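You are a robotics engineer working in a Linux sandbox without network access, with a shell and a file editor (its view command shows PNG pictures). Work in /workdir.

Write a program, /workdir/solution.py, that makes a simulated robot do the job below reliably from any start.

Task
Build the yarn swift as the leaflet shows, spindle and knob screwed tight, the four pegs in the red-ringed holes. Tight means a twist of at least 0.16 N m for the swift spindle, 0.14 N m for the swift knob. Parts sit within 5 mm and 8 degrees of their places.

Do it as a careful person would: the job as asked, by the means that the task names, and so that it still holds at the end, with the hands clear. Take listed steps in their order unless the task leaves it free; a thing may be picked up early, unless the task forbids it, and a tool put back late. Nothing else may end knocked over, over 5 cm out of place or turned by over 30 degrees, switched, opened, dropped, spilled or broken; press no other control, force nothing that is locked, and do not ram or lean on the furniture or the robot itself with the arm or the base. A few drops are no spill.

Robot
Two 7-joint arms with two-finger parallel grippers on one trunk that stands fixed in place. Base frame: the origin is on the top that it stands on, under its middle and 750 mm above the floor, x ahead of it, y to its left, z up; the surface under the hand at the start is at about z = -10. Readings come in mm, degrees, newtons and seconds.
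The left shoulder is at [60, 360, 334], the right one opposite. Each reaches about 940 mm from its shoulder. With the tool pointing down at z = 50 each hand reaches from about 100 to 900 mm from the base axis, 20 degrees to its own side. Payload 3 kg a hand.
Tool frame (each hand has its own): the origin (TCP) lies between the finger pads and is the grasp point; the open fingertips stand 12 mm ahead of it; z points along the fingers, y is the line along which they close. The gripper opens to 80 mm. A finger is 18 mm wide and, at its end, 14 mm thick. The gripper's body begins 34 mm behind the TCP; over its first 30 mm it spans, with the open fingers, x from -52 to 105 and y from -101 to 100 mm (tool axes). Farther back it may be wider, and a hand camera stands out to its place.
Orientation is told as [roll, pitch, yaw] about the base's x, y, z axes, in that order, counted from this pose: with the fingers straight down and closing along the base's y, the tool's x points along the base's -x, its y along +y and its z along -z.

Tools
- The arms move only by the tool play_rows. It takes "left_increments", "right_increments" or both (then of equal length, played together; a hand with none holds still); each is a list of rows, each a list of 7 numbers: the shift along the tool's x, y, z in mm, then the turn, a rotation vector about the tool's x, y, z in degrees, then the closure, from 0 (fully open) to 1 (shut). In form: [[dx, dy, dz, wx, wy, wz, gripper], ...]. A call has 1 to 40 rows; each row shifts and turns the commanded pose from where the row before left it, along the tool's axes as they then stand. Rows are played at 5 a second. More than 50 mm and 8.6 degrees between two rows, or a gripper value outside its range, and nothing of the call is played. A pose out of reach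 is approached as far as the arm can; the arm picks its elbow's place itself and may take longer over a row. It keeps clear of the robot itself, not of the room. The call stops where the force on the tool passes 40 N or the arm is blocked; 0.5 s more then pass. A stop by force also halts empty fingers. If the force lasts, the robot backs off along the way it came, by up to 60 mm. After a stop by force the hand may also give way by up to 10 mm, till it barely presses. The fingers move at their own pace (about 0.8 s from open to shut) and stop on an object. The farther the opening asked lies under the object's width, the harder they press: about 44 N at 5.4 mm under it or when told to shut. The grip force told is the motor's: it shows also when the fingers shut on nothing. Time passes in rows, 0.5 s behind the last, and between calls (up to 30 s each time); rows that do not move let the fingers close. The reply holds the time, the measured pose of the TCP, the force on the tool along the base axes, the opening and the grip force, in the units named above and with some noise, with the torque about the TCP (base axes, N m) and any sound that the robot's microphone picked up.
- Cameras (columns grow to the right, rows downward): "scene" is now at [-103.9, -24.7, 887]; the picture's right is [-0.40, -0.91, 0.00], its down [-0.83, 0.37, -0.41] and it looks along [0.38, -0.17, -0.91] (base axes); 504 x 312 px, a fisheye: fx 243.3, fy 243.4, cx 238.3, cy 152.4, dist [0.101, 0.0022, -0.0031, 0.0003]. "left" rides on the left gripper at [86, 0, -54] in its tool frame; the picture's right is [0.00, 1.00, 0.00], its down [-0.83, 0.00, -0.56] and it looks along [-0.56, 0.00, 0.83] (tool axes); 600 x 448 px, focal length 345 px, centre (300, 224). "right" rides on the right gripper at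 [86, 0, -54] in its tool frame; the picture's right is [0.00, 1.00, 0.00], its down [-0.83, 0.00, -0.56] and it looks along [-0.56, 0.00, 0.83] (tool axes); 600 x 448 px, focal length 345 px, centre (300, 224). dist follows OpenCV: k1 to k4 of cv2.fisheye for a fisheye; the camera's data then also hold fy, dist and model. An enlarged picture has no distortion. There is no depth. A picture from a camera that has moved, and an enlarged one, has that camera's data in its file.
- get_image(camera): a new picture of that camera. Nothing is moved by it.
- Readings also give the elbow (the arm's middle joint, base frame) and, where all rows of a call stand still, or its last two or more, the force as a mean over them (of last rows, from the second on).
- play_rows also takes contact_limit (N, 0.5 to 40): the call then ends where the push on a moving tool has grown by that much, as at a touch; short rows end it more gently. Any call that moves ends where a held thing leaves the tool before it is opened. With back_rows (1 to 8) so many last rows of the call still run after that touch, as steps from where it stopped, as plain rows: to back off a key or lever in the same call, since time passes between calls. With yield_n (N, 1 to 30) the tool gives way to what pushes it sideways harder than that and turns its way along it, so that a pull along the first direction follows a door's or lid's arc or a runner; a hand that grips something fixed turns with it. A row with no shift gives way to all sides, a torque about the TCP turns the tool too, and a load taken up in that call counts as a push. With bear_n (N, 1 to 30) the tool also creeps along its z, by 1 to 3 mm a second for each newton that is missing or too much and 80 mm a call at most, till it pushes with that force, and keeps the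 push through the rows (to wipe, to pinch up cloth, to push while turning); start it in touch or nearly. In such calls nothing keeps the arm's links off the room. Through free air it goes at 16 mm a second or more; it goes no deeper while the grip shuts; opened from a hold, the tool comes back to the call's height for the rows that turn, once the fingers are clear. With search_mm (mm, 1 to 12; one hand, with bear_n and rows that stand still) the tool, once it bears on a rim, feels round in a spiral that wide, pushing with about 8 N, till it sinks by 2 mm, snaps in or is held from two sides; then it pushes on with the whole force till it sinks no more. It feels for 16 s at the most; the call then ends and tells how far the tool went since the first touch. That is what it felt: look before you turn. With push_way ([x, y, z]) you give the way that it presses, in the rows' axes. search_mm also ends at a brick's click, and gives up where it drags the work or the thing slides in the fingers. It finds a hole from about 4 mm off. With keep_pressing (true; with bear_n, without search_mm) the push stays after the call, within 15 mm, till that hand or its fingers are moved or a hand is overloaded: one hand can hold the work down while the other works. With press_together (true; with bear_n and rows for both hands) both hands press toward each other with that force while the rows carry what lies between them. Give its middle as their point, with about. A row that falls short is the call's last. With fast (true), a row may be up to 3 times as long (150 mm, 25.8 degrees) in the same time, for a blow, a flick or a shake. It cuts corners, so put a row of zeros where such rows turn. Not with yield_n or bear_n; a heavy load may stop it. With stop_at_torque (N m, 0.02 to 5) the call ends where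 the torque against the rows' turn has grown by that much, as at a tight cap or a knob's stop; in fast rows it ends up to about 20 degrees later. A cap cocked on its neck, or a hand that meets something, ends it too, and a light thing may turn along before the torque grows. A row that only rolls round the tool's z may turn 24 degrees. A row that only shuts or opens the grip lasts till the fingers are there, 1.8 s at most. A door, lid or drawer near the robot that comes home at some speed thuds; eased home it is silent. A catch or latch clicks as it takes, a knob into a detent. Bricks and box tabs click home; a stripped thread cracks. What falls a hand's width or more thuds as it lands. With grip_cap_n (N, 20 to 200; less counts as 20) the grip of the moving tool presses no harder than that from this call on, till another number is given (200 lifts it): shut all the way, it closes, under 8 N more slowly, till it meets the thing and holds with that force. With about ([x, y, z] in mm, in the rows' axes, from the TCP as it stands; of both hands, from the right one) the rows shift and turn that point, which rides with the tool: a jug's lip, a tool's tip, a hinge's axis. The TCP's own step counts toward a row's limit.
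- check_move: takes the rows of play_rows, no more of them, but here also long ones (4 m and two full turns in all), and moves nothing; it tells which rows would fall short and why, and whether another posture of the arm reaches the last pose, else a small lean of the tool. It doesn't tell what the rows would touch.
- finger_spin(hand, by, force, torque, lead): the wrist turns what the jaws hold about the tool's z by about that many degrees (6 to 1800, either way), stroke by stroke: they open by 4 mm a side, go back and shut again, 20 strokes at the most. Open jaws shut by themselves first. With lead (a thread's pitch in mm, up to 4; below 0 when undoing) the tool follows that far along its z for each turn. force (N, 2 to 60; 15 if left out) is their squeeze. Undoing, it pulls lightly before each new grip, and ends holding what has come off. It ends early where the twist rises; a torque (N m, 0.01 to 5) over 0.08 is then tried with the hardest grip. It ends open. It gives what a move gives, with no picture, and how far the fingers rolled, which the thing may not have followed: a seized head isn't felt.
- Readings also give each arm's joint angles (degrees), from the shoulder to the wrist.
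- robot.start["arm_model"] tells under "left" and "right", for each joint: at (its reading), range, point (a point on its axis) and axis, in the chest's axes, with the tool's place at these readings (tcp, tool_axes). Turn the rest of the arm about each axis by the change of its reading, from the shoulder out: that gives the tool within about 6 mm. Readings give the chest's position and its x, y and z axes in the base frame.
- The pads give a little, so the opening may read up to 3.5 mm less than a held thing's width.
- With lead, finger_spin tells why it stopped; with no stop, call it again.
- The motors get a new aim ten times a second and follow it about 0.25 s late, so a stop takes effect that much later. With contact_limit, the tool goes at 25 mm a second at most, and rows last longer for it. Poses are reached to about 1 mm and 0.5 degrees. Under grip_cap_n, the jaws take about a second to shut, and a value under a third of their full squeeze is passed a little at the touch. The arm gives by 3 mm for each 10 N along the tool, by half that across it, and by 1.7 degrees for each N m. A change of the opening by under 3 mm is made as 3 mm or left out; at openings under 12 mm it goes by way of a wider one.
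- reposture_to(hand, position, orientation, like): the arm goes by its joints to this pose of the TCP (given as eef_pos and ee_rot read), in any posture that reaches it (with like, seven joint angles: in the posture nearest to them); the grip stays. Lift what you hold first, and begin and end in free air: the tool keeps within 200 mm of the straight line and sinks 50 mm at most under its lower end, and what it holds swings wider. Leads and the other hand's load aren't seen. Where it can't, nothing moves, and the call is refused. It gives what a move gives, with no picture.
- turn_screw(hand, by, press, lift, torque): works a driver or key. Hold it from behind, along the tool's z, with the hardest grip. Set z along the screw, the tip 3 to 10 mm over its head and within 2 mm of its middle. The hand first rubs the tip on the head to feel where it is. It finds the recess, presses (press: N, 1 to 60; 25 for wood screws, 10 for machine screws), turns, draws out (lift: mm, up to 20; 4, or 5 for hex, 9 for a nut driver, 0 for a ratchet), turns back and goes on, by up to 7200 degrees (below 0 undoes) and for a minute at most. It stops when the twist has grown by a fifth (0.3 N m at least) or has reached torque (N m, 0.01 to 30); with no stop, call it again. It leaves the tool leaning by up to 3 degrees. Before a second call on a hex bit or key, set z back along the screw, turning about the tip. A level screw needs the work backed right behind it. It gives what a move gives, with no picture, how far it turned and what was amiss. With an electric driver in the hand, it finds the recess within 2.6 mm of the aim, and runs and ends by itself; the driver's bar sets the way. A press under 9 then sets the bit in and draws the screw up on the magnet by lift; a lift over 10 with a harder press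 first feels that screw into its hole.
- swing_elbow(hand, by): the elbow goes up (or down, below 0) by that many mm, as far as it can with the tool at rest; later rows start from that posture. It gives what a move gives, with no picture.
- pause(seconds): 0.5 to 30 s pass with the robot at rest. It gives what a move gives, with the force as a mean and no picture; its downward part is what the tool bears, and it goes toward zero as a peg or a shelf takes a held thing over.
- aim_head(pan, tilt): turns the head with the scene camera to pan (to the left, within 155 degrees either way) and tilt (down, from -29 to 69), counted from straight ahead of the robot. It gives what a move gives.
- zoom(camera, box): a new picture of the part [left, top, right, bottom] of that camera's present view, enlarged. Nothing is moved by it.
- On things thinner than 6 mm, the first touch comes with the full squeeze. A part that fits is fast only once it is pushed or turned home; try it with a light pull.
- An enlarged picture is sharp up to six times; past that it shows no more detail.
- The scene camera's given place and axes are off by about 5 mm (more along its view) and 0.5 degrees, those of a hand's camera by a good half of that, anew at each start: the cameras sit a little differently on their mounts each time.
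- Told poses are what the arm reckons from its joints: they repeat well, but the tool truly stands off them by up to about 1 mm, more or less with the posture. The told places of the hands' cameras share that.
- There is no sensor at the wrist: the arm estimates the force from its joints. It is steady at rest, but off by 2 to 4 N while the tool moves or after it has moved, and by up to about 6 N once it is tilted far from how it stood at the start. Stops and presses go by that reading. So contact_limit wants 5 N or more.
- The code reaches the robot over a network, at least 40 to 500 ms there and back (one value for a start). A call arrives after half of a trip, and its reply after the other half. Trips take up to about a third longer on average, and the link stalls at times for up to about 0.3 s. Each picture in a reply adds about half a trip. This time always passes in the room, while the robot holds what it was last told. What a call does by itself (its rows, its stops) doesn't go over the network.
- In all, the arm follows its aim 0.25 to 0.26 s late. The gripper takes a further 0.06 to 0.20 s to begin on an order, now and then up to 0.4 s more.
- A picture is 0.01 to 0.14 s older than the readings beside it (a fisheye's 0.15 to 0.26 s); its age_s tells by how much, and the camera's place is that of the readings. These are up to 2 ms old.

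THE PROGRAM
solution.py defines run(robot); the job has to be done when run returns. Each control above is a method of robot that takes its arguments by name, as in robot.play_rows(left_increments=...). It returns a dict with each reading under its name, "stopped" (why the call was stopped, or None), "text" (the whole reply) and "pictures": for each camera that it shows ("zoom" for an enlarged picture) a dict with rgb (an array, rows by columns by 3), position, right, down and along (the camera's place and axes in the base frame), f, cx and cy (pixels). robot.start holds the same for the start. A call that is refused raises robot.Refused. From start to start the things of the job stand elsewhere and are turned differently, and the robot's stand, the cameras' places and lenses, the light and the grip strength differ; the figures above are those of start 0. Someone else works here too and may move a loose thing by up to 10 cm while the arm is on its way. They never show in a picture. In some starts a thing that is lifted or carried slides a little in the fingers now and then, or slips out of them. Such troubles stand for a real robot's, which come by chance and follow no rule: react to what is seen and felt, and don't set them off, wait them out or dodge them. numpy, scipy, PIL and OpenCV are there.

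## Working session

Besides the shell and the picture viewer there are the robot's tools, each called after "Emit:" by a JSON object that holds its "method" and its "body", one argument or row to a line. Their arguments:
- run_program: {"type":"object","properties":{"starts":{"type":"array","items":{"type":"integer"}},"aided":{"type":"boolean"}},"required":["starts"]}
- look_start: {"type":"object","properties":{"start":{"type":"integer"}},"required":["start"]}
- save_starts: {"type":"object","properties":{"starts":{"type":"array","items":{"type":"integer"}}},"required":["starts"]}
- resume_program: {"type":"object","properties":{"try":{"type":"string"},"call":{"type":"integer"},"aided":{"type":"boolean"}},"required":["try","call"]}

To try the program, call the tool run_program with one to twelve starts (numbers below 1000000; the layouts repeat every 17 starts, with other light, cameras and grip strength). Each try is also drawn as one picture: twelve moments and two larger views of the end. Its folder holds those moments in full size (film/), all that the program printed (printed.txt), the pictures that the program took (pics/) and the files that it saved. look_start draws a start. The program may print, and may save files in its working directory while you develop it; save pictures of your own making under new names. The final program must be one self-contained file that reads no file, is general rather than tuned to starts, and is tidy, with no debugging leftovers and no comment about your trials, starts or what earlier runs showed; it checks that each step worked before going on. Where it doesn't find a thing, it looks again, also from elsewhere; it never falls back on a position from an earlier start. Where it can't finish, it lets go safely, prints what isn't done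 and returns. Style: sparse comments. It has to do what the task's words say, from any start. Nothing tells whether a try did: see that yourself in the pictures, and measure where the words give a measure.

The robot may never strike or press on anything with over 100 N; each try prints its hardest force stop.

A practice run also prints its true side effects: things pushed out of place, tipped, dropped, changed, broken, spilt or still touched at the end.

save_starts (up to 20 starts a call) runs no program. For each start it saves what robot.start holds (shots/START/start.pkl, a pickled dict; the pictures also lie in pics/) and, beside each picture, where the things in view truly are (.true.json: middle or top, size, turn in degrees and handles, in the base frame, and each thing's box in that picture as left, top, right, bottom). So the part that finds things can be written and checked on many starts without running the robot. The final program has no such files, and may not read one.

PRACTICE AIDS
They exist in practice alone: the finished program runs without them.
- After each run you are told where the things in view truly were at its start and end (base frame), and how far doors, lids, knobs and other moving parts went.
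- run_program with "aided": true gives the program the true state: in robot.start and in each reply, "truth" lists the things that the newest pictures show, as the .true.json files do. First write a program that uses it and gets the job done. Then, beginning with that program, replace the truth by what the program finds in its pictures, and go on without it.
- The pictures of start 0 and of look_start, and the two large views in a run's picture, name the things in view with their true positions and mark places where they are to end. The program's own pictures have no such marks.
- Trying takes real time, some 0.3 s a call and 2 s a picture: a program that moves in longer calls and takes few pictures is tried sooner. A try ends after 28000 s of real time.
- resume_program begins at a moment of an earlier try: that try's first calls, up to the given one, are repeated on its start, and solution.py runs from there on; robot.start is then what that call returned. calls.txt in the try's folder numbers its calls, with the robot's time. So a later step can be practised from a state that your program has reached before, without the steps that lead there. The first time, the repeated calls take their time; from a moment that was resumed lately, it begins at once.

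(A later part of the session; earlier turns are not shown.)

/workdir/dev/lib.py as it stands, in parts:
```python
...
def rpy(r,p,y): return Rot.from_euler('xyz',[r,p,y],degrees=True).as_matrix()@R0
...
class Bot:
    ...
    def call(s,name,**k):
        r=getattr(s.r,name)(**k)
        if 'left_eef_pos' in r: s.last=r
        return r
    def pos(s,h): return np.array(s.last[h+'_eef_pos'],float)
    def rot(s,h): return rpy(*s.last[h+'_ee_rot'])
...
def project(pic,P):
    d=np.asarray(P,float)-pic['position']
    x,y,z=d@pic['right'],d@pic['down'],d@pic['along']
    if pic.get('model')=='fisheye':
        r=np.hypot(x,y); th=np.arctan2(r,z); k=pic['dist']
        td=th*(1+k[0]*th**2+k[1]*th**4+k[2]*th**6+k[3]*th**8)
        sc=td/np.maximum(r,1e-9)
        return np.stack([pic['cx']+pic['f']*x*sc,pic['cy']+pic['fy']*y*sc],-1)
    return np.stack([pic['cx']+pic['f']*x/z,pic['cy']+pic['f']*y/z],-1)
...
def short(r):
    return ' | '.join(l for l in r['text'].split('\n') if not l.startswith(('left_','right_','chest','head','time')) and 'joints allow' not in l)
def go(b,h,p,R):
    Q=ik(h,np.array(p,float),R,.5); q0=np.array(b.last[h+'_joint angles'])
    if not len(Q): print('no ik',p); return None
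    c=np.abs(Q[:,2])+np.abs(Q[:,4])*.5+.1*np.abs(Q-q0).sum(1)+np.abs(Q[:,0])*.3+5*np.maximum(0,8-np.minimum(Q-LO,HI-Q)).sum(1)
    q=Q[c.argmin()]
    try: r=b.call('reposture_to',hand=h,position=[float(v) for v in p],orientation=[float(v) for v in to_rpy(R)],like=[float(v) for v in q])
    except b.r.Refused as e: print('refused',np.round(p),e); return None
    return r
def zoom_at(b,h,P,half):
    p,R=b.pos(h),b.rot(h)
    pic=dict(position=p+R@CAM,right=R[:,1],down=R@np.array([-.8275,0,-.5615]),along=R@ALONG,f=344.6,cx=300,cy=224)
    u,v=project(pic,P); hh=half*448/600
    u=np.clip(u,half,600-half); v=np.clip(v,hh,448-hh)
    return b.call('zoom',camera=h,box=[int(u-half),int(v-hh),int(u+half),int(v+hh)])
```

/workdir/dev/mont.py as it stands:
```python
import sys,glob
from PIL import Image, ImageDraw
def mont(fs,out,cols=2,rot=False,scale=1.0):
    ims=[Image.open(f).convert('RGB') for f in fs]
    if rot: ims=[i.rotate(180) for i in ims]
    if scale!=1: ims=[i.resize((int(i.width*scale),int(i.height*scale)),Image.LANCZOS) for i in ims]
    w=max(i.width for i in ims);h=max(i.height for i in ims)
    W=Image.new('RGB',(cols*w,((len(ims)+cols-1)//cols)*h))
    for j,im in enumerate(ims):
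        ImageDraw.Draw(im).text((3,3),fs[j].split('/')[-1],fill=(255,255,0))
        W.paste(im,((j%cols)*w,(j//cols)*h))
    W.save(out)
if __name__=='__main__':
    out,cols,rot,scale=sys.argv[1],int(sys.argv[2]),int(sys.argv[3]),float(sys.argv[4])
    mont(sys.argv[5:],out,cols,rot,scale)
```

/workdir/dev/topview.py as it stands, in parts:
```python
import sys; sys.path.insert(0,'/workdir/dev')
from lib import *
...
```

View /tmp/m0.png

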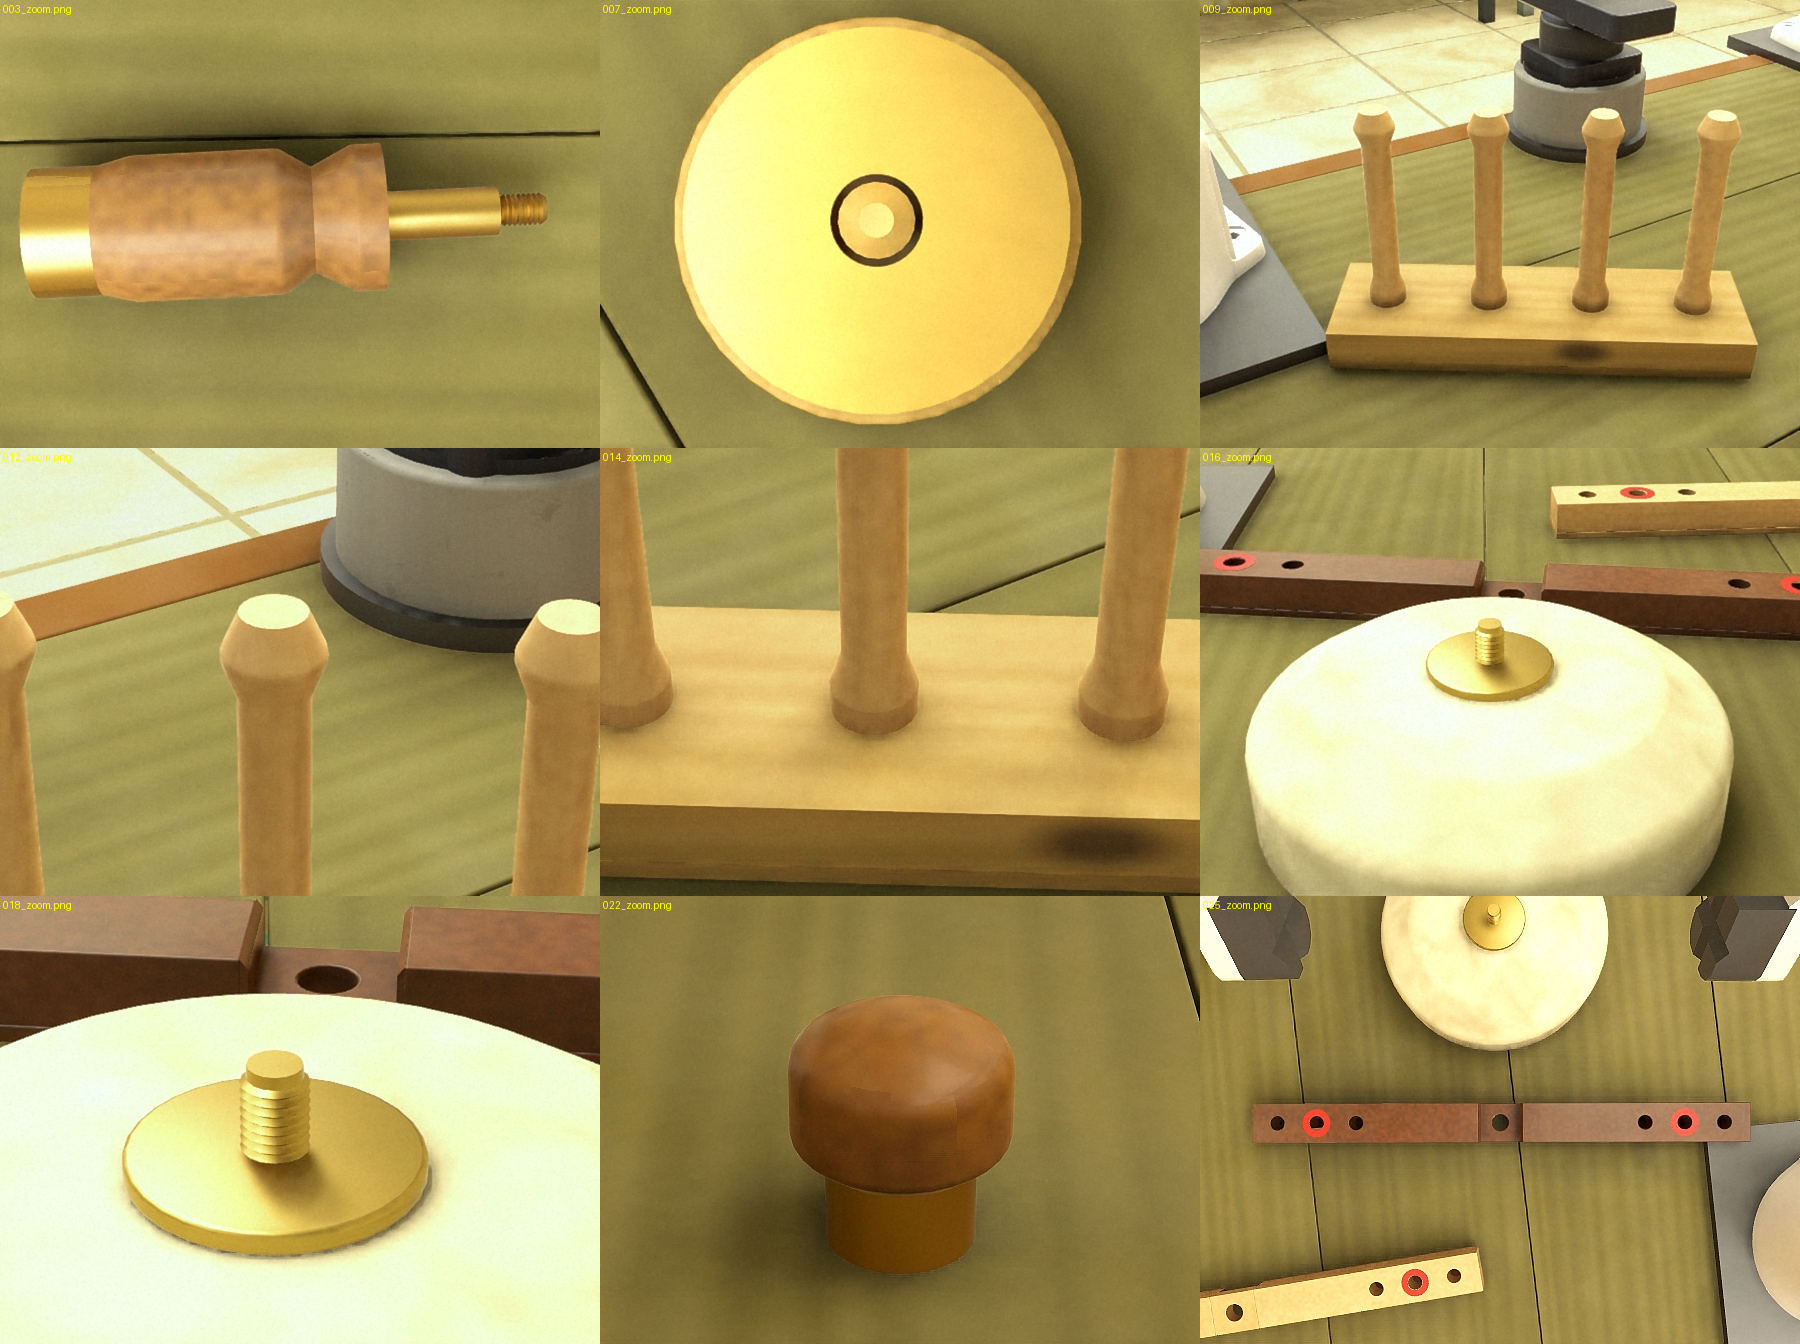

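View /tmp/m1.png

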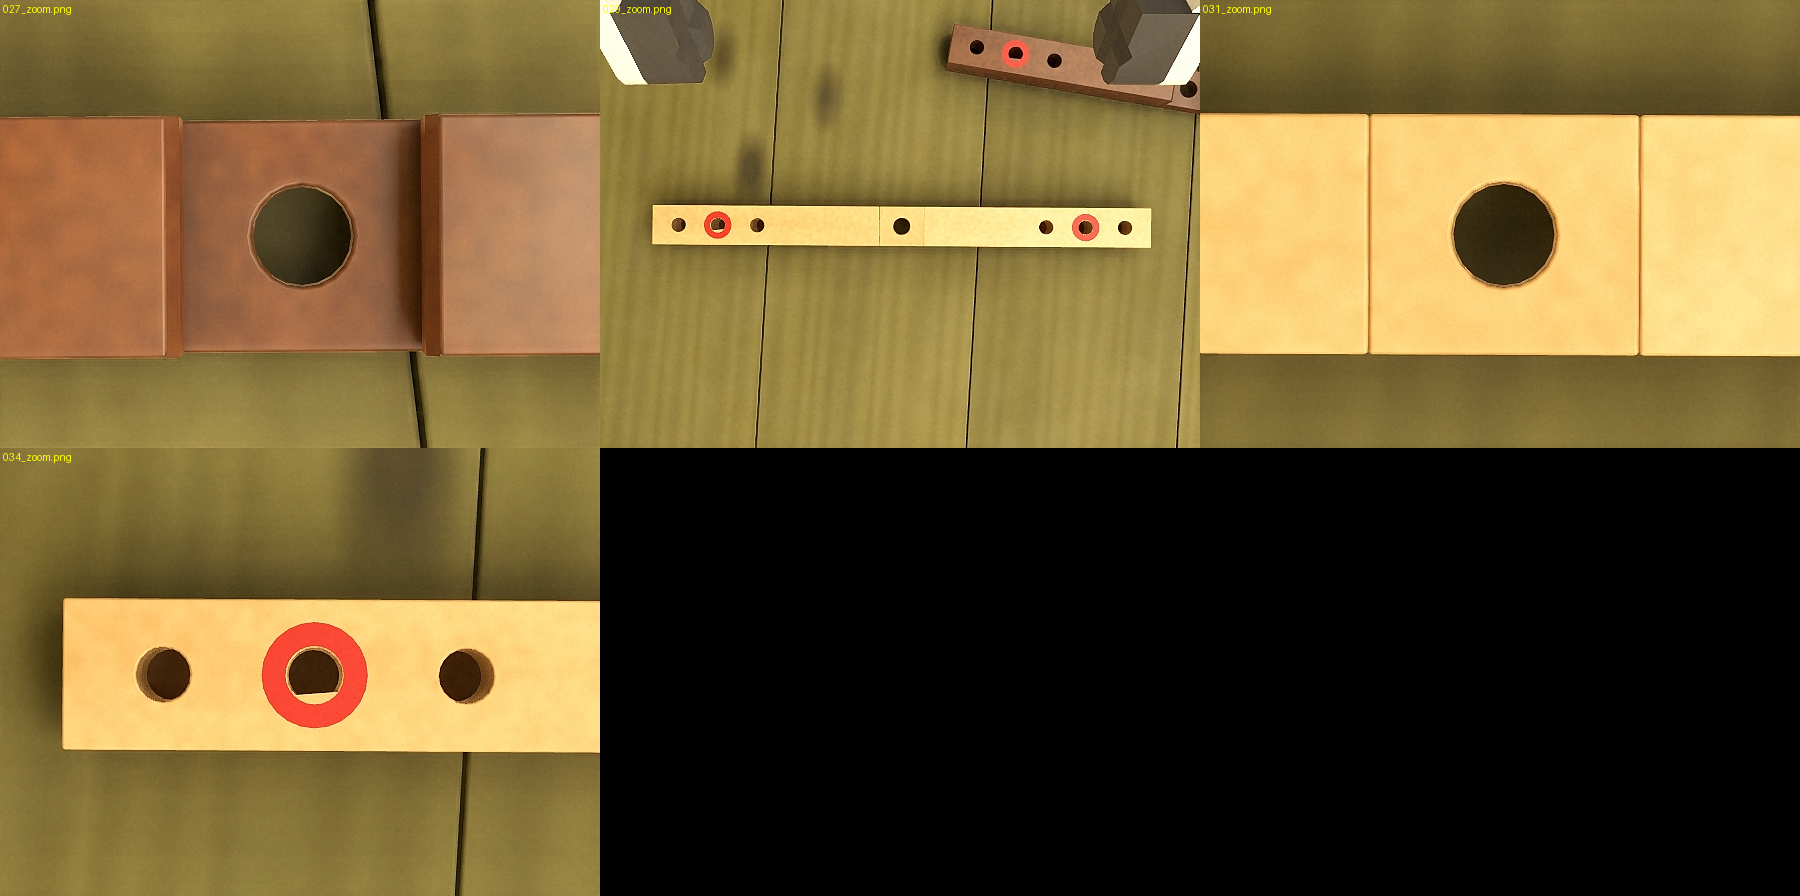

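```bash
cd /workdir; cat > dev/io_.py <<'EOF'
import json,numpy as np
from PIL import Image
def load(f):
    d=json.load(open(f.replace('.png','.json')))
    p={k:(np.array(v,float) if isinstance(v,list) else v) for k,v in d.items()}
    p['rgb']=np.array(Image.open(f).convert('RGB')); return p
EOF
cat > /tmp/rect.py <<'EOF'
import sys; sys.path.insert(0,'/workdir/dev')
from lib import *; from io_ import *
s=389/380
def rect(f,O,a,h0,h1,r,k):
    p=load(f); O=np.array(O,float); a=np.array(a,float)
    n=np.cross(a,O-p['position']); n/=np.linalg.norm(n)
    hs=np.arange(h0,h1,1/k); rs=np.arange(-r,r,1/k)
    P=O+s*(hs[None,:,None]*a+rs[:,None,None]*n)
    uv=project(p,P).astype(np.float32)-.5
    im=cv2.remap(p['rgb'],uv[...,0],uv[...,1],cv2.INTER_CUBIC)
    o=im.copy()
    for h in range(int(np.ceil(h0/5))*5,h1,5):
        x=int((h-h0)*k); cv2.line(o,(x,0),(x,o.shape[0]),(0,0,255),1)
        if h%10==0: cv2.putText(im,str(h),(x+2,12),0,.45,(255,255,255),1)
    for q in range(-r//5*5,r,5):
        y=int((q+r)*k); cv2.line(o,(0,y),(o.shape[1],y),(0,0,255),1); cv2.putText(im,str(q),(2,y-2),0,.4,(255,255,255),1)
    return cv2.addWeighted(im,.7,o,.3,0)
d='runs/008_start12/pics/'
a=np.array([np.cos(np.radians(273)),np.sin(np.radians(273)),0])
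A=rect(d+'003_zoom.png',np.array([464,-186,10.])-a*64,a,-10,130,22,10)
Image.fromarray(A).save('/tmp/m0.png')
EOF
python3 /tmp/rect.py
```

```text
(no output)
```

View /tmp/m0.png

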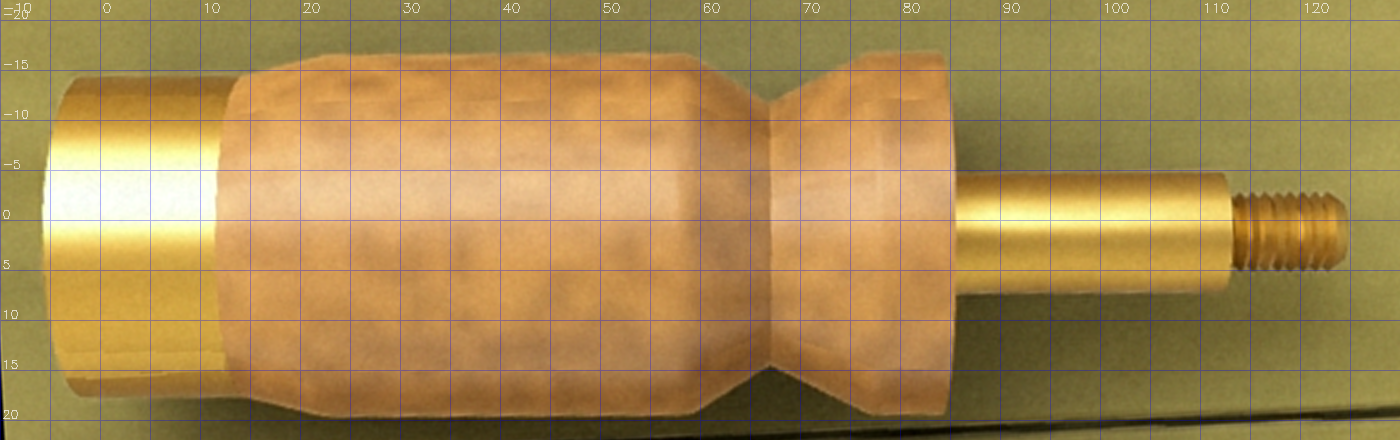

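```bash
cd /workdir; cat >> dev/lib.py <<'EOF'
def frame(z,x):
    z=np.array(z,float)/np.linalg.norm(z); x=np.array(x,float); x=x-z*(x@z); x/=np.linalg.norm(x)
    return np.stack([x,np.cross(z,x),z],1)
def az(d): return np.array([np.cos(np.radians(d)),np.sin(np.radians(d)),0.])
UP=np.array([0,0,1.])
def tr(b,name,r=None):
    r=r or b.last
    return [(t['centre'],t['yaw'],t['tilt'],t['foot_top_z']) for t in r['truth'] if name in t['name']]
def st(b,h,tag=''):
    r=b.last
    print(tag,'t',r['time'],r[h+'_eef_pos'],r[h+'_ee_rot'],'F',r[h+'_wrist_force'],'T',r[h+'_torque'],'gap',r[h+'_finger_gap'],r[h+'_gripper_force'],'|',short(r))
def line(b,h,p=None,R=None,g=None,step=25,ang=6,still=0,**k):
    p0,Ra=b.pos(h),b.rot(h)
    if g is not None: b.grip[h]=g
    rows=b.rows(p0,Ra,p0 if p is None else p,Ra if R is None else R,b.grip[h],step,ang)+[[0,0,0,0,0,0,b.grip[h]]]*still
    return b.call('play_rows',**{h+'_increments':rows},**k)
def grip(b,h,g,**k):
    b.grip[h]=g
    return b.call('play_rows',**{h+'_increments':[[0,0,0,0,0,0,g]]*2},**k)
def hold(b,h,n,**k):
    return b.call('play_rows',**{h+'_increments':[[0,0,0,0,0,0,b.grip[h]]]*n},**k)
EOF
cat > solution.py <<'EOF'
import sys; sys.path.insert(0,'/workdir/dev')
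from lib import *
def run(robot):
    b=Bot(robot)
    T={t['name']:t for t in robot.start['truth']}
    s=T['dark swift arm']['size'][0]/380
    S=T['swift spindle']; a=az(S['yaw']+180); c=np.array(S['centre'],float)
    A,B='right','left'
    go(b,B,[400,420,400],rpy(0,0,0))
    g=c+a*(42-62.5)*s; R=frame(-UP,-a)
    go(b,A,g+UP*150,R); line(b,A,g+UP*1,R,g=.1); st(b,A,'down')
    grip(b,A,1); st(b,A,'grip')
    line(b,A,g+UP*200); st(b,A,'up'); print(tr(b,'spindle'))
    H=np.array([380,0,300.]); a=np.array([0,1,1.])/2**.5
    RA=frame([0,1,-1],-a); RB=frame(-a,[0,1,-1])
    go(b,A,H,RA); st(b,A,'present'); print(tr(b,'spindle'))
    gB=H+a*(101-42)*s
    grip(b,B,.5)
    go(b,B,gB+a*70,RB); st(b,B,'preB')
    b.call('get_image',camera=B); b.call('get_image',camera=A)
    line(b,B,gB,RB,step=10); st(b,B,'atB')
    b.call('get_image',camera=B)
    grip(b,B,1); st(b,B,'gripB'); st(b,A,'A')
    grip(b,A,0); st(b,B,'relA')
    line(b,A,H-RA[:,2]*100); st(b,A,'backA')
    b.call('get_image',camera=B); b.call('get_image',camera=A); print(tr(b,'spindle'))
    F=T['limestone swift foot']; top=np.array([*F['centre'][:2],F['foot_top_z'][1]])
    R=rpy(0,0,-90)
    go(b,A,[330,-250,120],rpy(0,-45,90)) or go(b,A,[380,-300,300],rpy(0,0,0))
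    go(b,B,top+UP*(101*s+60),R); st(b,B,'over'); print(tr(b,'spindle'),top)
    b.call('get_image',camera=B); b.call('get_image',camera=A)
    c=np.array(tr(b,'spindle')[0][0]); 
    p=b.pos(B); p[:2]+=top[:2]-c[:2]; p[2]=top[2]+101*s+6
    line(b,B,p,R,still=2); st(b,B,'near'); print(tr(b,'spindle'))
    line(b,B,p-UP*20,R,step=2,contact_limit=6); st(b,B,'touch'); print(tr(b,'spindle'))
    zoom_at(b,A,top,60); zoom_at(b,B,top,100)
    for i in range(3):
        r=b.call('finger_spin',hand=B,by=1800,force=20,torque=.25,lead=1.5); st(b,B,'spin'); print(tr(b,'spindle'),tr(b,'foot'))
        zoom_at(b,A,top,60)
EOF
```

```text
(no output)
```

Emit:
{"method": "run_program", "body": {
  "starts": [12],
  "aided": true
}}

```text
start 12: the program ran to its end; ended at 229 s after 31 calls; force stops 0; side effects: none; picture: runs/009_start12/film.png
truly, at the start (base frame, mm): limestone swift foot middle [311.0, 92.0, 28.0], turned -90.0 degrees; brass washer middle [360.0, -97.0, 18.0], turned -81.0 degrees; dark swift arm middle [322.0, 238.0, 3.0], turned -6.0 degrees; pale swift arm middle [544.0, 365.0, 3.0], turned 4.0 degrees; skein peg middle [239.0, -98.0, 56.0], turned -122.0 degrees; skein peg middle [211.0, -141.0, 56.0], turned -122.0 degrees; skein peg middle [184.0, -184.0, 56.0], turned -122.0 degrees; skein peg middle [156.0, -228.0, 56.0], turned -122.0 degrees; swift spindle middle [464.0, -186.0, 10.0], turned 93.0 degrees; swift knob middle [539.0, 61.0, 10.0], turned -107.0 degrees; leaflet middle [740.0, -190.0, 118.0], turned -91.0 degrees; washer block middle [360.0, -97.0, 8.0], turned -81.0 degrees
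truly, at the end (base frame, mm): limestone swift foot middle [310.0, 92.0, 28.0], turned -91.0 degrees; brass washer middle [360.0, -97.0, 18.0], turned -81.0 degrees; dark swift arm middle [322.0, 238.0, 3.0], turned -6.0 degrees; pale swift arm middle [544.0, 365.0, 3.0], turned 4.0 degrees; skein peg middle [239.0, -98.0, 56.0], turned -122.0 degrees; skein peg middle [211.0, -141.0, 56.0], turned -122.0 degrees; skein peg middle [184.0, -184.0, 56.0], turned -122.0 degrees; skein peg middle [156.0, -228.0, 56.0], turned -122.0 degrees; swift spindle middle [310.0, 92.0, 113.0], turned 35.0 degrees; swift knob middle [539.0, 61.0, 10.0], turned -107.0 degrees; washer block middle [360.0, -97.0, 8.0], turned -81.0 degrees; peg block middle [197.0, -163.0, 3.0], turned -122.0 degrees; leaflet middle [740.0, -190.0, 118.0], turned -91.0 degrees
] [-0.2, 0.3, -87.1] F [0.4, -0.5, 1.3] T [0.06, -0.09, 0.0] gap 36.0 35.4 | 
up t 10.6 [463.0, -164.4, 211.1] [-0.2, 0.2, -87.1] F [0.0, -0.1, -2.0] T [0.03, 0.02, 0.02] gap 36.0 35.4 | 
[([465.0, -185.0, 210.0], 19.0, 90, [192.0, 229.0])]
present t 16.4 [379.8, 0.6, 300.1] [-0.1, -45.1, 90.1] F [0.7, -0.3, -0.1] T [0.1, 0.14, 0.24] gap 36.0 35.7 | 
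[([380.0, 16.0, 315.0], -90.0, 45, [257.0, 374.0])]
preB t 20.5 [379.9, 91.8, 392.1] [0.1, -45.0, -90.3] F [0.6, -2.2, -1.7] T [-0.03, 0.4, -0.26] gap 40.0 0.0 | 
atB t 22.6 [379.8, 42.8, 342.9] [0.1, -45.0, -89.8] F [-1.2, -2.2, -0.5] T [0.14, 0.22, 0.23] gap 40.0 0.1 | 
gripB t 24.1 [380.2, 43.0, 343.0] [0.1, -45.0, -89.8] F [1.6, -1.9, -0.8] T [0.16, 0.31, 0.33] gap 12.4 35.6 | 
A t 24.1 [379.5, 0.5, 300.1] [-0.2, -45.1, 90.4] F [-1.3, -0.4, 0.3] T [0.05, 0.06, 0.29] gap 36.0 35.8 | 
relA t 25.4 [379.8, 42.9, 342.6] [0.0, -44.9, -89.8] F [-0.8, -1.7, -0.5] T [0.23, 0.26, 0.32] gap 12.4 35.8 | 
backA t 27.5 [380.1, -70.2, 370.4] [-0.4, -45.1, 90.1] F [0.9, 0.2, 1.5] T [0.0, 0.14, 0.15] gap 79.8 0.0 | 
[([380.0, 16.0, 315.0], -90.0, 44, [256.0, 373.0])]
over t 32.2 [311.6, 92.0, 226.2] [0.0, 0.0, -89.9] F [-0.3, 0.1, -0.6] T [-0.03, 0.01, 0.11] gap 12.4 35.8 | 
[([311.0, 92.0, 187.0], -90.0, 1, [123.0, 252.0])] [311.  92.  63.]
near t 33.9 [311.0, 92.2, 172.4] [-0.1, 0.0, -89.9] F [0.5, -0.4, 1.1] T [-0.04, 0.25, 0.01] gap 12.4 36.1 | 
[([311.0, 93.0, 134.0], -90.0, 1, [70.0, 198.0])]
touch t 36.0 [311.6, 92.4, 162.1] [-0.1, -0.1, -89.9] F [0.5, 1.0, 1.3] T [-0.29, 0.2, 0.1] gap 12.4 36.0 | stopped in row 7 (left hand): the force on the tool changed by as much as was asked; the commanded pose now lies on the row's line, as far along as the tool got
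[([311.0, 93.0, 124.0], -90.0, 0, [59.0, 188.0])]
spin t 100.2 [311.4, 92.9, 157.7] [-0.4, -0.2, 79.2] F [1.1, 0.1, 0.8] T [-0.3, 0.08, -0.14] gap 21.2 0.0 | fingers rolled: 1090.0 | strokes: 7
[([311.0, 93.0, 119.0], -100.0, 0, [55.0, 183.0])] [([311.0, 93.0, 28.0], -90.0, 0, [-8.0, 63.0])]
spin t 161.8 [311.2, 92.8, 153.0] [-0.5, -0.7, 79.0] F [0.7, 1.1, 0.7] T [-0.15, 0.25, -0.02] gap 21.2 0.1 | fingers rolled: 900.0 | strokes: 6
[([311.0, 93.0, 115.0], 83.0, 0, [51.0, 179.0])] [([311.0, 93.0, 28.0], -90.0, 0, [-8.0, 63.0])]
spin t 228.7 [310.7, 97.9, 151.9] [-0.5, -1.2, 78.4] F [0.2, -0.1, 0.6] T [-0.02, 0.14, -0.2] gap 21.0 0.0 | fingers rolled: 900.0 | strokes: 6
[([310.0, 92.0, 113.0], 35.0, 0, [49.0, 177.0])] [([310.0, 92.0, 28.0], -91.0, 0, [-8.0, 63.0])]
```

```bash
cd /workdir; d=$(ls -d runs/*|tail -1); z=($d/pics/*.png); python3 dev/mont.py /tmp/m0.png 3 1 .9 ${z[@]:3}; cat $d/calls.txt | tr '\n' ';'; ls -l --time-style=full-iso $d/pics/*.png | awk '{print $7,$9}' | cut -c1-8,30-
```

```text
1 1.6 s reposture_to;2 4.8 s reposture_to;3 6.5 s play_rows;4 8.4 s play_rows;5 10.6 s play_rows;6 16.4 s reposture_to;7 17.8 s play_rows;8 20.5 s reposture_to;9 20.5 s get_image;10 20.6 s get_image;11 22.6 s play_rows;12 22.6 s get_image;13 24.1 s play_rows;14 25.4 s play_rows;15 27.5 s play_rows;16 27.6 s get_image;17 27.8 s get_image;18 30.0 s reposture_to;19 32.2 s reposture_to;20 32.3 s get_image;21 32.4 s get_image;22 33.9 s play_rows;23 36.0 s play_rows;24 36.0 s zoom;25 36.1 s zoom;26 100.2 s finger_spin;27 100.2 s zoom;28 161.8 s finger_spin;29 161.8 s zoom;30 228.7 s finger_spin;31 228.8 s zoom;00:00:00tart12/pics/000_left.png
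00:00:00tart12/pics/000_right.png
00:00:00tart12/pics/000_scene.png
00:00:00tart12/pics/011_left.png
00:00:00tart12/pics/012_right.png
00:00:00tart12/pics/015_left.png
00:00:00tart12/pics/019_left.png
00:00:00tart12/pics/021_right.png
00:00:00tart12/pics/024_left.png
00:00:00tart12/pics/025_right.png
00:00:00tart12/pics/029_zoom.png
00:00:00tart12/pics/030_zoom.png
00:00:00tart12/pics/033_zoom.png
00:00:00tart12/pics/036_zoom.png
00:00:00tart12/pics/039_zoom.png
```

View /tmp/m0.png

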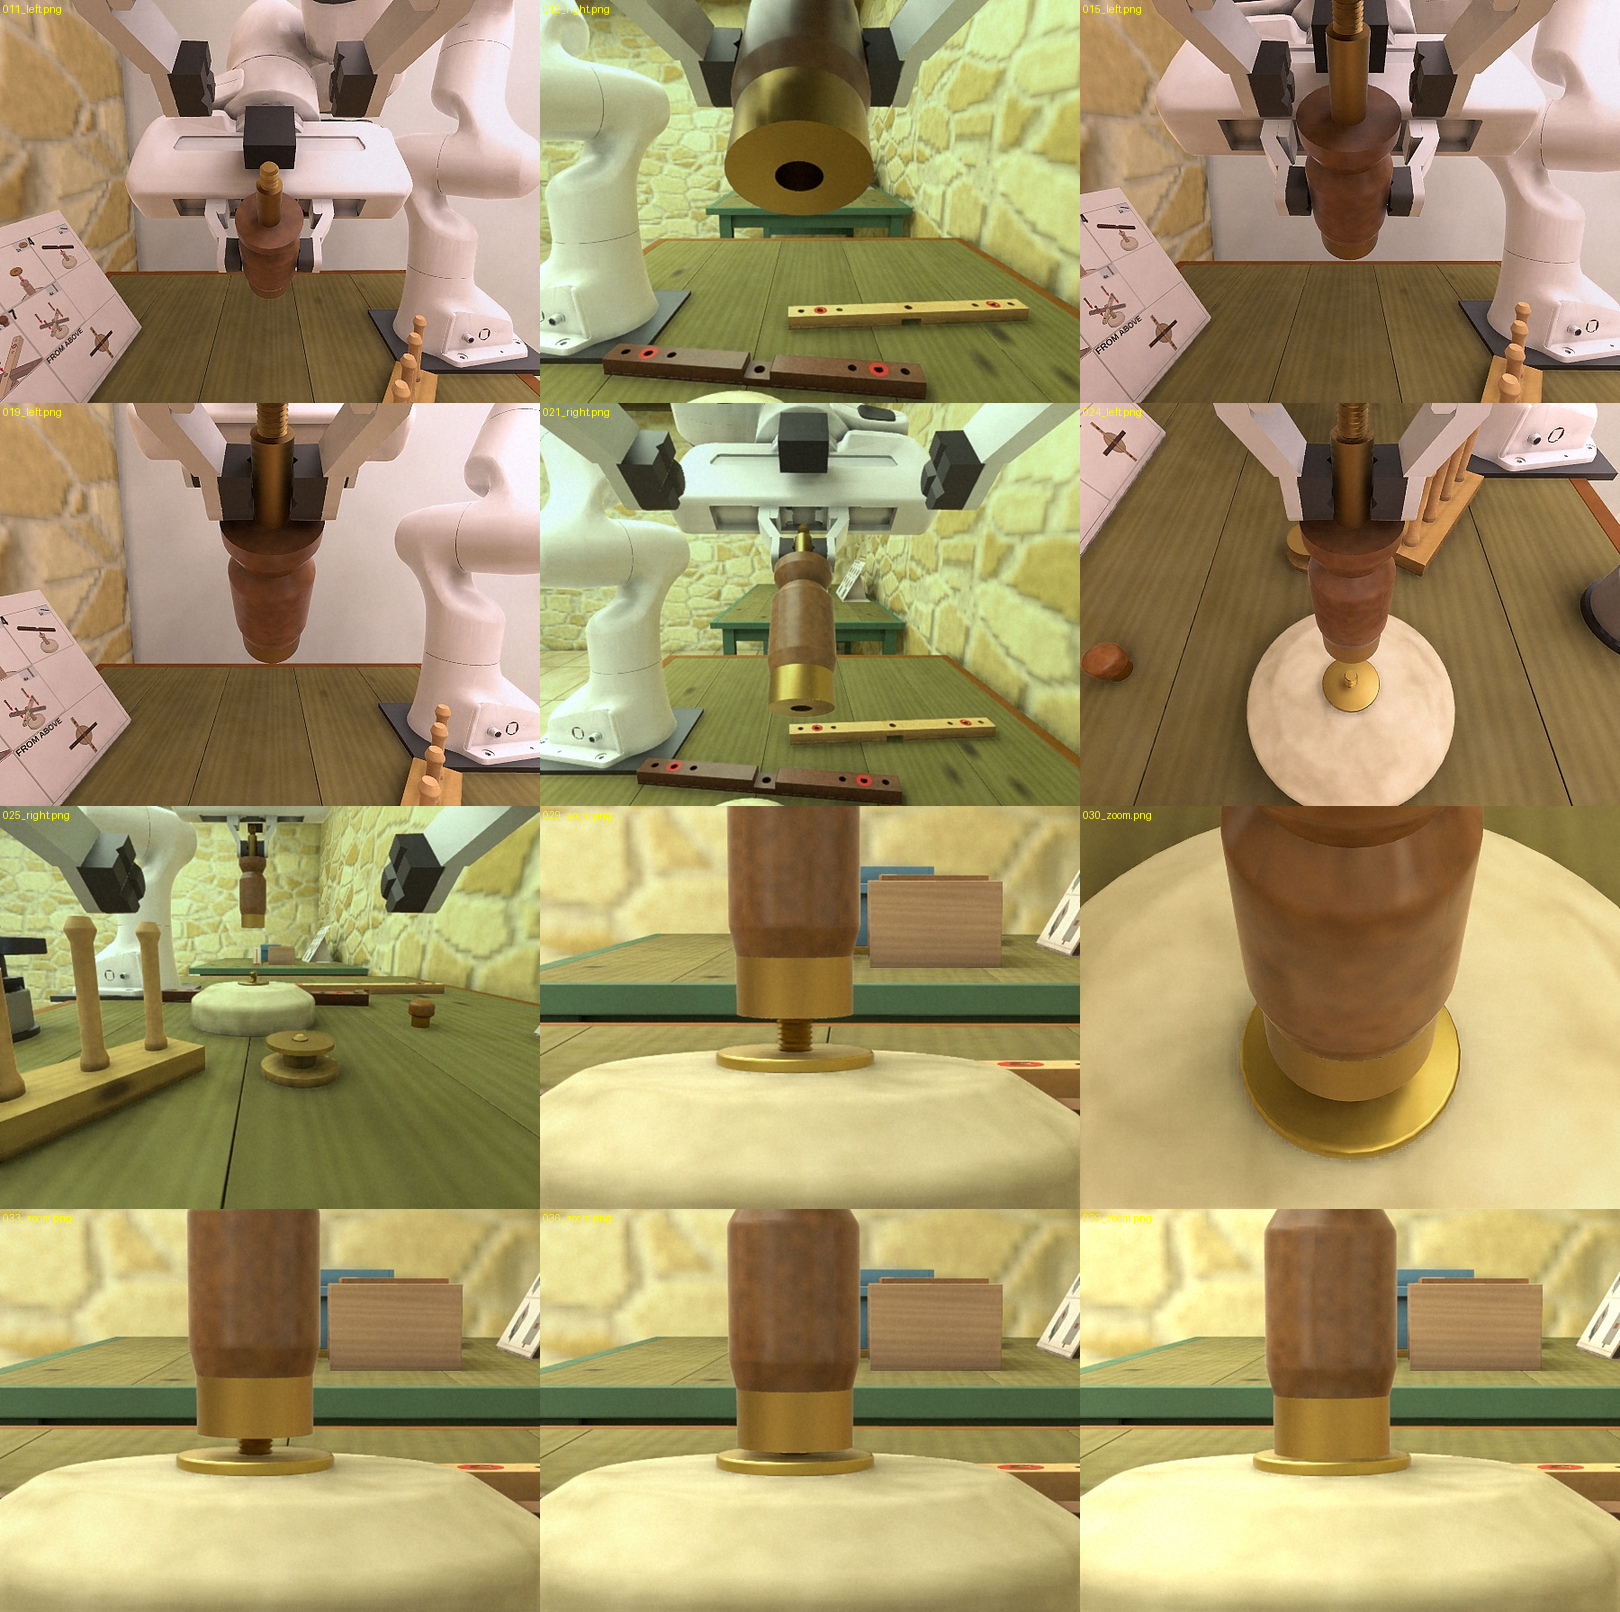

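```bash
cd /workdir; cat > solution.py <<'EOF'
import sys; sys.path.insert(0,'/workdir/dev')
from lib import *
def run(robot):
    r=robot.pause(seconds=.5); robot.start=r
    b=Bot(robot); B='left'
    grip(b,B,.35)
    p=np.array([310.3,92.3,160]); R=rpy(0,0,60)
    line(b,B,p,R,still=2); st(b,B,'over')
    line(b,B,p-UP*25,R,step=2,contact_limit=6); st(b,B,'palm'); print(tr(b,'spindle'))
    line(b,B,b.pos(B)+UP*1.5,R,still=3); st(b,B,'back')
    grip(b,B,1); hold(b,B,3); st(b,B,'grip')
    for i in range(14):
        r=b.call('play_rows',left_increments=[[0,0,0,0,0,2,1]]*2+[[0,0,0,0,0,0,1]]*3)
        print(r['left_ee_rot'][2],r['left_torque'][2],r['left_finger_gap'],tr(b,'spindle')[0][1],tr(b,'foot')[0][:2],short(r))
    grip(b,B,.35); hold(b,B,3); st(b,B,'open'); print(tr(b,'spindle'),tr(b,'foot'))
EOF
```

```text
(no output)
```

Emit:
{"method": "resume_program", "body": {
  "try": "runs/009_start12",
  "call": 30,
  "aided": true
}}

```text
start 12: the program ran to its end; ended at 264 s after 23 calls; force stops 0; side effects: none; picture: runs/010_start12/film.png
truly, at the start (base frame, mm): limestone swift foot middle [311.0, 92.0, 28.0], turned -90.0 degrees; brass washer middle [360.0, -97.0, 18.0], turned -81.0 degrees; dark swift arm middle [322.0, 238.0, 3.0], turned -6.0 degrees; pale swift arm middle [544.0, 365.0, 3.0], turned 4.0 degrees; skein peg middle [239.0, -98.0, 56.0], turned -122.0 degrees; skein peg middle [211.0, -141.0, 56.0], turned -122.0 degrees; skein peg middle [184.0, -184.0, 56.0], turned -122.0 degrees; skein peg middle [156.0, -228.0, 56.0], turned -122.0 degrees; swift spindle middle [464.0, -186.0, 10.0], turned 93.0 degrees; swift knob middle [539.0, 61.0, 10.0], turned -107.0 degrees; leaflet middle [740.0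, -190.0, 118.0], turned -91.0 degrees; washer block middle [360.0, -97.0, 8.0], turned -81.0 degrees
truly, at the end (base frame, mm): limestone swift foot middle [294.0, 80.0, 28.0], turned -98.0 degrees; brass washer middle [360.0, -97.0, 18.0], turned -81.0 degrees; dark swift arm middle [322.0, 238.0, 3.0], turned -6.0 degrees; pale swift arm middle [544.0, 365.0, 3.0], turned 4.0 degrees; skein peg middle [239.0, -98.0, 56.0], turned -122.0 degrees; skein peg middle [211.0, -141.0, 56.0], turned -122.0 degrees; skein peg middle [184.0, -184.0, 56.0], turned -122.0 degrees; skein peg middle [156.0, -228.0, 56.0], turned -122.0 degrees; swift spindle middle [294.0, 80.0, 113.0], turned 21.0 degrees; swift knob middle [539.0, 61.0, 10.0], turned -107.0 degrees; washer block middle [360.0, -97.0, 8.0], turned -81.0 degrees; peg block middle [197.0, -163.0, 3.0], turned -122.0 degrees; leaflet middle [740.0, -190.0, 118.0], turned -91.0 degrees
over t 232.9 [310.3, 92.0, 160.1] [0.0, 0.5, 60.2] F [-0.3, -0.3, -0.1] T [0.02, 0.08, 0.02] gap 52.0 0.1 | 
palm t 235.7 [310.8, 92.3, 143.1] [0.0, -0.1, 60.2] F [-0.6, -0.4, 1.3] T [-0.03, 0.05, -0.08] gap 52.0 0.1 | stopped in row 11 (left hand): the force on the tool changed by as much as was asked; the commanded pose now lies on the row's line, as far along as the tool got
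[([310.0, 92.0, 113.0], 35.0, 0, [49.0, 177.0])]
back t 237.1 [310.7, 92.3, 144.5] [0.0, -0.1, 59.7] F [-0.2, -1.0, -0.3] T [-0.04, 0.01, -0.29] gap 52.0 0.1 | 
grip t 239.6 [310.6, 92.4, 144.5] [0.0, -0.1, 59.7] F [-0.7, -0.3, -0.1] T [-0.06, 0.02, -0.31] gap 35.6 36.0 | 
56.2 0.15 35.6 31.0 ([310.0, 92.0, 28.0], -91.0) 
52.4 0.28 35.6 29.0 ([310.0, 92.0, 28.0], -91.0) 
51.3 0.14 35.6 28.0 ([310.0, 93.0, 28.0], -91.0) 
50.8 0.18 35.6 28.0 ([310.0, 92.0, 28.0], -91.0) 
50.2 0.22 35.6 27.0 ([310.0, 91.0, 28.0], -92.0) 
50.1 0.03 35.6 26.0 ([309.0, 90.0, 28.0], -92.0) 
49.4 -0.19 35.6 25.0 ([307.0, 88.0, 28.0], -93.0) 
49.0 -0.09 35.6 25.0 ([305.0, 87.0, 28.0], -94.0) 
48.4 0.15 35.6 24.0 ([303.0, 86.0, 28.0], -95.0) 
47.8 0.0 35.6 23.0 ([302.0, 85.0, 28.0], -96.0) 
47.5 0.06 35.6 23.0 ([300.0, 84.0, 28.0], -96.0) 
46.9 0.09 35.6 22.0 ([298.0, 82.0, 28.0], -97.0) 
46.7 0.11 35.6 22.0 ([296.0, 81.0, 28.0], -97.0) 
45.9 0.13 35.6 21.0 ([294.0, 80.0, 28.0], -98.0) 
open t 264.4 [292.1, 77.8, 145.2] [0.2, -3.6, 45.9] F [1.8, 0.4, 0.2] T [-0.03, 0.39, 0.06] gap 51.6 0.1 | 
[([294.0, 80.0, 113.0], 21.0, 0, [49.0, 177.0])] [([294.0, 80.0, 28.0], -98.0, 0, [-8.0, 63.0])]
```

```bash
cd /workdir; cat > solution.py <<'EOF'
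import sys; sys.path.insert(0,'/workdir/dev')
from lib import *
def run(robot):
    r=robot.pause(seconds=.5); robot.start=r
    b=Bot(robot); B='left'; b.grip[B]=1
    def show(r): print(r['left_eef_pos'],r['left_ee_rot'],'F',r['left_wrist_force'],'T',r['left_torque'],r['left_joint angles'],tr(b,'spindle')[0][1],tr(b,'foot')[0][:2],short(r))
    show(r)
    for i in range(6):
        show(b.call('play_rows',left_increments=[[0,0,0,0,0,2,1]]*2+[[0,0,0,0,0,0,1]]*3))
    show(b.call('pause',seconds=2))
    show(b.call('play_rows',left_increments=[[0,0,0,0,0,2,1]]*10+[[0,0,0,0,0,0,1]]*3))
    show(b.call('pause',seconds=2))
    show(grip(b,B,.35)); show(hold(b,B,3))
    for i in range(4):
        show(b.call('play_rows',left_increments=[[0,0,0,0,0,2,.35]]*2+[[0,0,0,0,0,0,.35]]*3))
EOF
grep -n "" runs/010_start12/calls.txt | sed -n 28,40p
```

```text
28:28 161.8 s finger_spin
29:29 161.8 s zoom
30:30 228.7 s finger_spin
31:31 229.8 s pause
32:32 231.2 s play_rows
33:33 232.9 s play_rows
34:34 235.7 s play_rows
35:35 237.1 s play_rows
36:36 238.5 s play_rows
37:37 239.6 s play_rows
38:38 241.2 s play_rows
39:39 242.8 s play_rows
40:40 244.3 s play_rows
```

Emit:
{"method": "resume_program", "body": {
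  "try": "runs/010_start12",
  "call": 37,
  "aided": true
}}

```text
start 12: the program ran to its end; ended at 267 s after 16 calls; force stops 0; side effects: swift spindle is still touched; picture: runs/011_start12/film.png
truly, at the start (base frame, mm): limestone swift foot middle [311.0, 92.0, 28.0], turned -90.0 degrees; brass washer middle [360.0, -97.0, 18.0], turned -81.0 degrees; dark swift arm middle [322.0, 238.0, 3.0], turned -6.0 degrees; pale swift arm middle [544.0, 365.0, 3.0], turned 4.0 degrees; skein peg middle [239.0, -98.0, 56.0], turned -122.0 degrees; skein peg middle [211.0, -141.0, 56.0], turned -122.0 degrees; skein peg middle [184.0, -184.0, 56.0], turned -122.0 degrees; skein peg middle [156.0, -228.0, 56.0], turned -122.0 degrees; swift spindle middle [464.0, -186.0, 10.0], turned 93.0 degrees; swift knob middle [539.0, 61.0, 10.0], turned -107.0 degrees; leaflet middle [740.0, -190.0, 118.0], turned -91.0 degrees; washer block middle [360.0, -97.0, 8.0], turned -81.0 degrees
truly, at the end (base frame, mm): limestone swift foot middle [300.0, 83.0, 28.0], turned -96.0 degrees; brass washer middle [360.0, -97.0, 18.0], turned -81.0 degrees; dark swift arm middle [322.0, 238.0, 3.0], turned -6.0 degrees; pale swift arm middle [544.0, 365.0, 3.0], turned 4.0 degrees; skein peg middle [239.0, -98.0, 56.0], turned -122.0 degrees; skein peg middle [211.0, -141.0, 56.0], turned -122.0 degrees; skein peg middle [184.0, -184.0, 56.0], turned -122.0 degrees; skein peg middle [156.0, -228.0, 56.0], turned -122.0 degrees; swift spindle middle [300.0, 83.0, 113.0], turned 23.0 degrees; swift knob middle [539.0, 61.0, 10.0], turned -107.0 degrees; washer block middle [360.0, -97.0, 8.0], turned -81.0 degrees; peg block middle [197.0, -163.0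, 3.0], turned -122.0 degrees; leaflet middle [740.0, -190.0, 118.0], turned -91.0 degrees
 ([310.0, 92.0, 28.0], -91.0) 
[310.6, 92.7, 144.6] [-0.1, -0.2, 52.3] F [-0.4, 0.6, 0.6] T [-0.21, 0.12, 0.24] [124.7, -84.5, -86.9, 154.8, -85.1, 86.5, -208.2] 29.0 ([310.0, 92.0, 28.0], -91.0) 
[310.4, 92.6, 144.6] [-0.1, -0.6, 51.3] F [4.4, 5.1, 1.3] T [-0.16, 0.02, 0.16] [125.8, -98.1, -86.6, 154.7, -90.8, 99.2, -208.5] 28.0 ([310.0, 92.0, 28.0], -91.0) 
[310.1, 92.1, 144.6] [-0.2, -1.1, 50.8] F [8.0, 7.8, 0.9] T [0.0, -0.16, 0.19] [126.3, -98.5, -86.5, 154.6, -91.2, 100.0, -208.7] 27.0 ([310.0, 92.0, 28.0], -91.0) 
[309.0, 90.3, 144.2] [-0.2, -1.4, 50.3] F [8.3, 8.2, 0.7] T [-0.03, -0.03, 0.08] [126.8, -98.2, -86.4, 154.5, -91.2, 100.1, -208.8] 27.0 ([310.0, 91.0, 28.0], -92.0) 
[307.5, 88.5, 144.5] [-0.3, -1.7, 49.8] F [9.9, 4.7, -0.1] T [-0.04, 0.23, 0.14] [127.4, -97.9, -86.4, 154.6, -91.3, 100.0, -208.7] 26.0 ([308.0, 90.0, 28.0], -93.0) 
[307.5, 88.5, 144.5] [-0.3, -1.7, 49.8] F [9.7, 4.7, -0.2] T [-0.04, 0.2, 0.15] [127.4, -97.9, -86.4, 154.6, -91.3, 100.0, -208.7] 26.0 ([308.0, 90.0, 28.0], -93.0) 
[297.9, 81.5, 144.7] [0.0, -2.9, 47.5] F [10.0, 3.3, -3.0] T [0.24, 0.35, 0.09] [130.1, -98.3, -86.0, 154.4, -91.4, 101.7, -208.6] 23.0 ([300.0, 83.0, 28.0], -96.0) 
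[297.9, 81.5, 144.7] [0.0, -2.9, 47.5] F [9.9, 3.2, -3.0] T [0.25, 0.34, 0.08] [130.1, -98.3, -86.0, 154.4, -91.4, 101.7, -208.6] 23.0 ([300.0, 83.0, 28.0], -96.0) 
[298.0, 81.6, 144.6] [0.0, -2.9, 47.5] F [1.4, -0.1, -0.5] T [0.18, 0.38, 0.04] [130.0, -98.1, -86.0, 154.4, -91.3, 101.5, -208.6] 23.0 ([300.0, 83.0, 28.0], -96.0) 
[298.0, 81.5, 144.7] [0.0, -2.9, 47.5] F [1.4, 0.0, -0.4] T [0.16, 0.38, 0.03] [130.0, -98.1, -86.0, 154.4, -91.3, 101.5, -208.6] 23.0 ([300.0, 83.0, 28.0], -96.0) 
[298.0, 81.6, 144.6] [0.0, -2.9, 47.5] F [1.5, -0.1, -0.3] T [0.17, 0.39, 0.04] [130.0, -98.1, -86.0, 154.4, -91.3, 101.5, -208.6] 23.0 ([300.0, 83.0, 28.0], -96.0) left hand out of reach, approached as far as the arm can: row 1 (row 1: joint 2, 7 at its end (1 is at the shoulder); short by 4.0 mm and 3.0 degrees)
[298.6, 81.1, 143.6] [0.0, -2.9, 47.5] F [1.3, 0.2, -0.1] T [-0.01, 0.12, 0.15] [130.1, -98.0, -86.2, 154.3, -91.5, 101.4, -208.7] 23.0 ([300.0, 83.0, 28.0], -96.0) 
[299.4, 80.8, 142.9] [0.0, -2.9, 47.5] F [0.6, 0.3, 1.0] T [-0.01, 0.22, 0.22] [130.2, -98.0, -86.3, 154.1, -91.6, 101.3, -208.7] 23.0 ([300.0, 83.0, 28.0], -96.0) 
[300.6, 80.8, 143.0] [0.5, -2.8, 47.5] F [0.1, 0.2, 3.1] T [-0.14, 0.0, 0.03] [130.3, -97.9, -86.3, 153.7, -91.2, 101.4, -209.0] 23.0 ([300.0, 83.0, 28.0], -96.0)
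```

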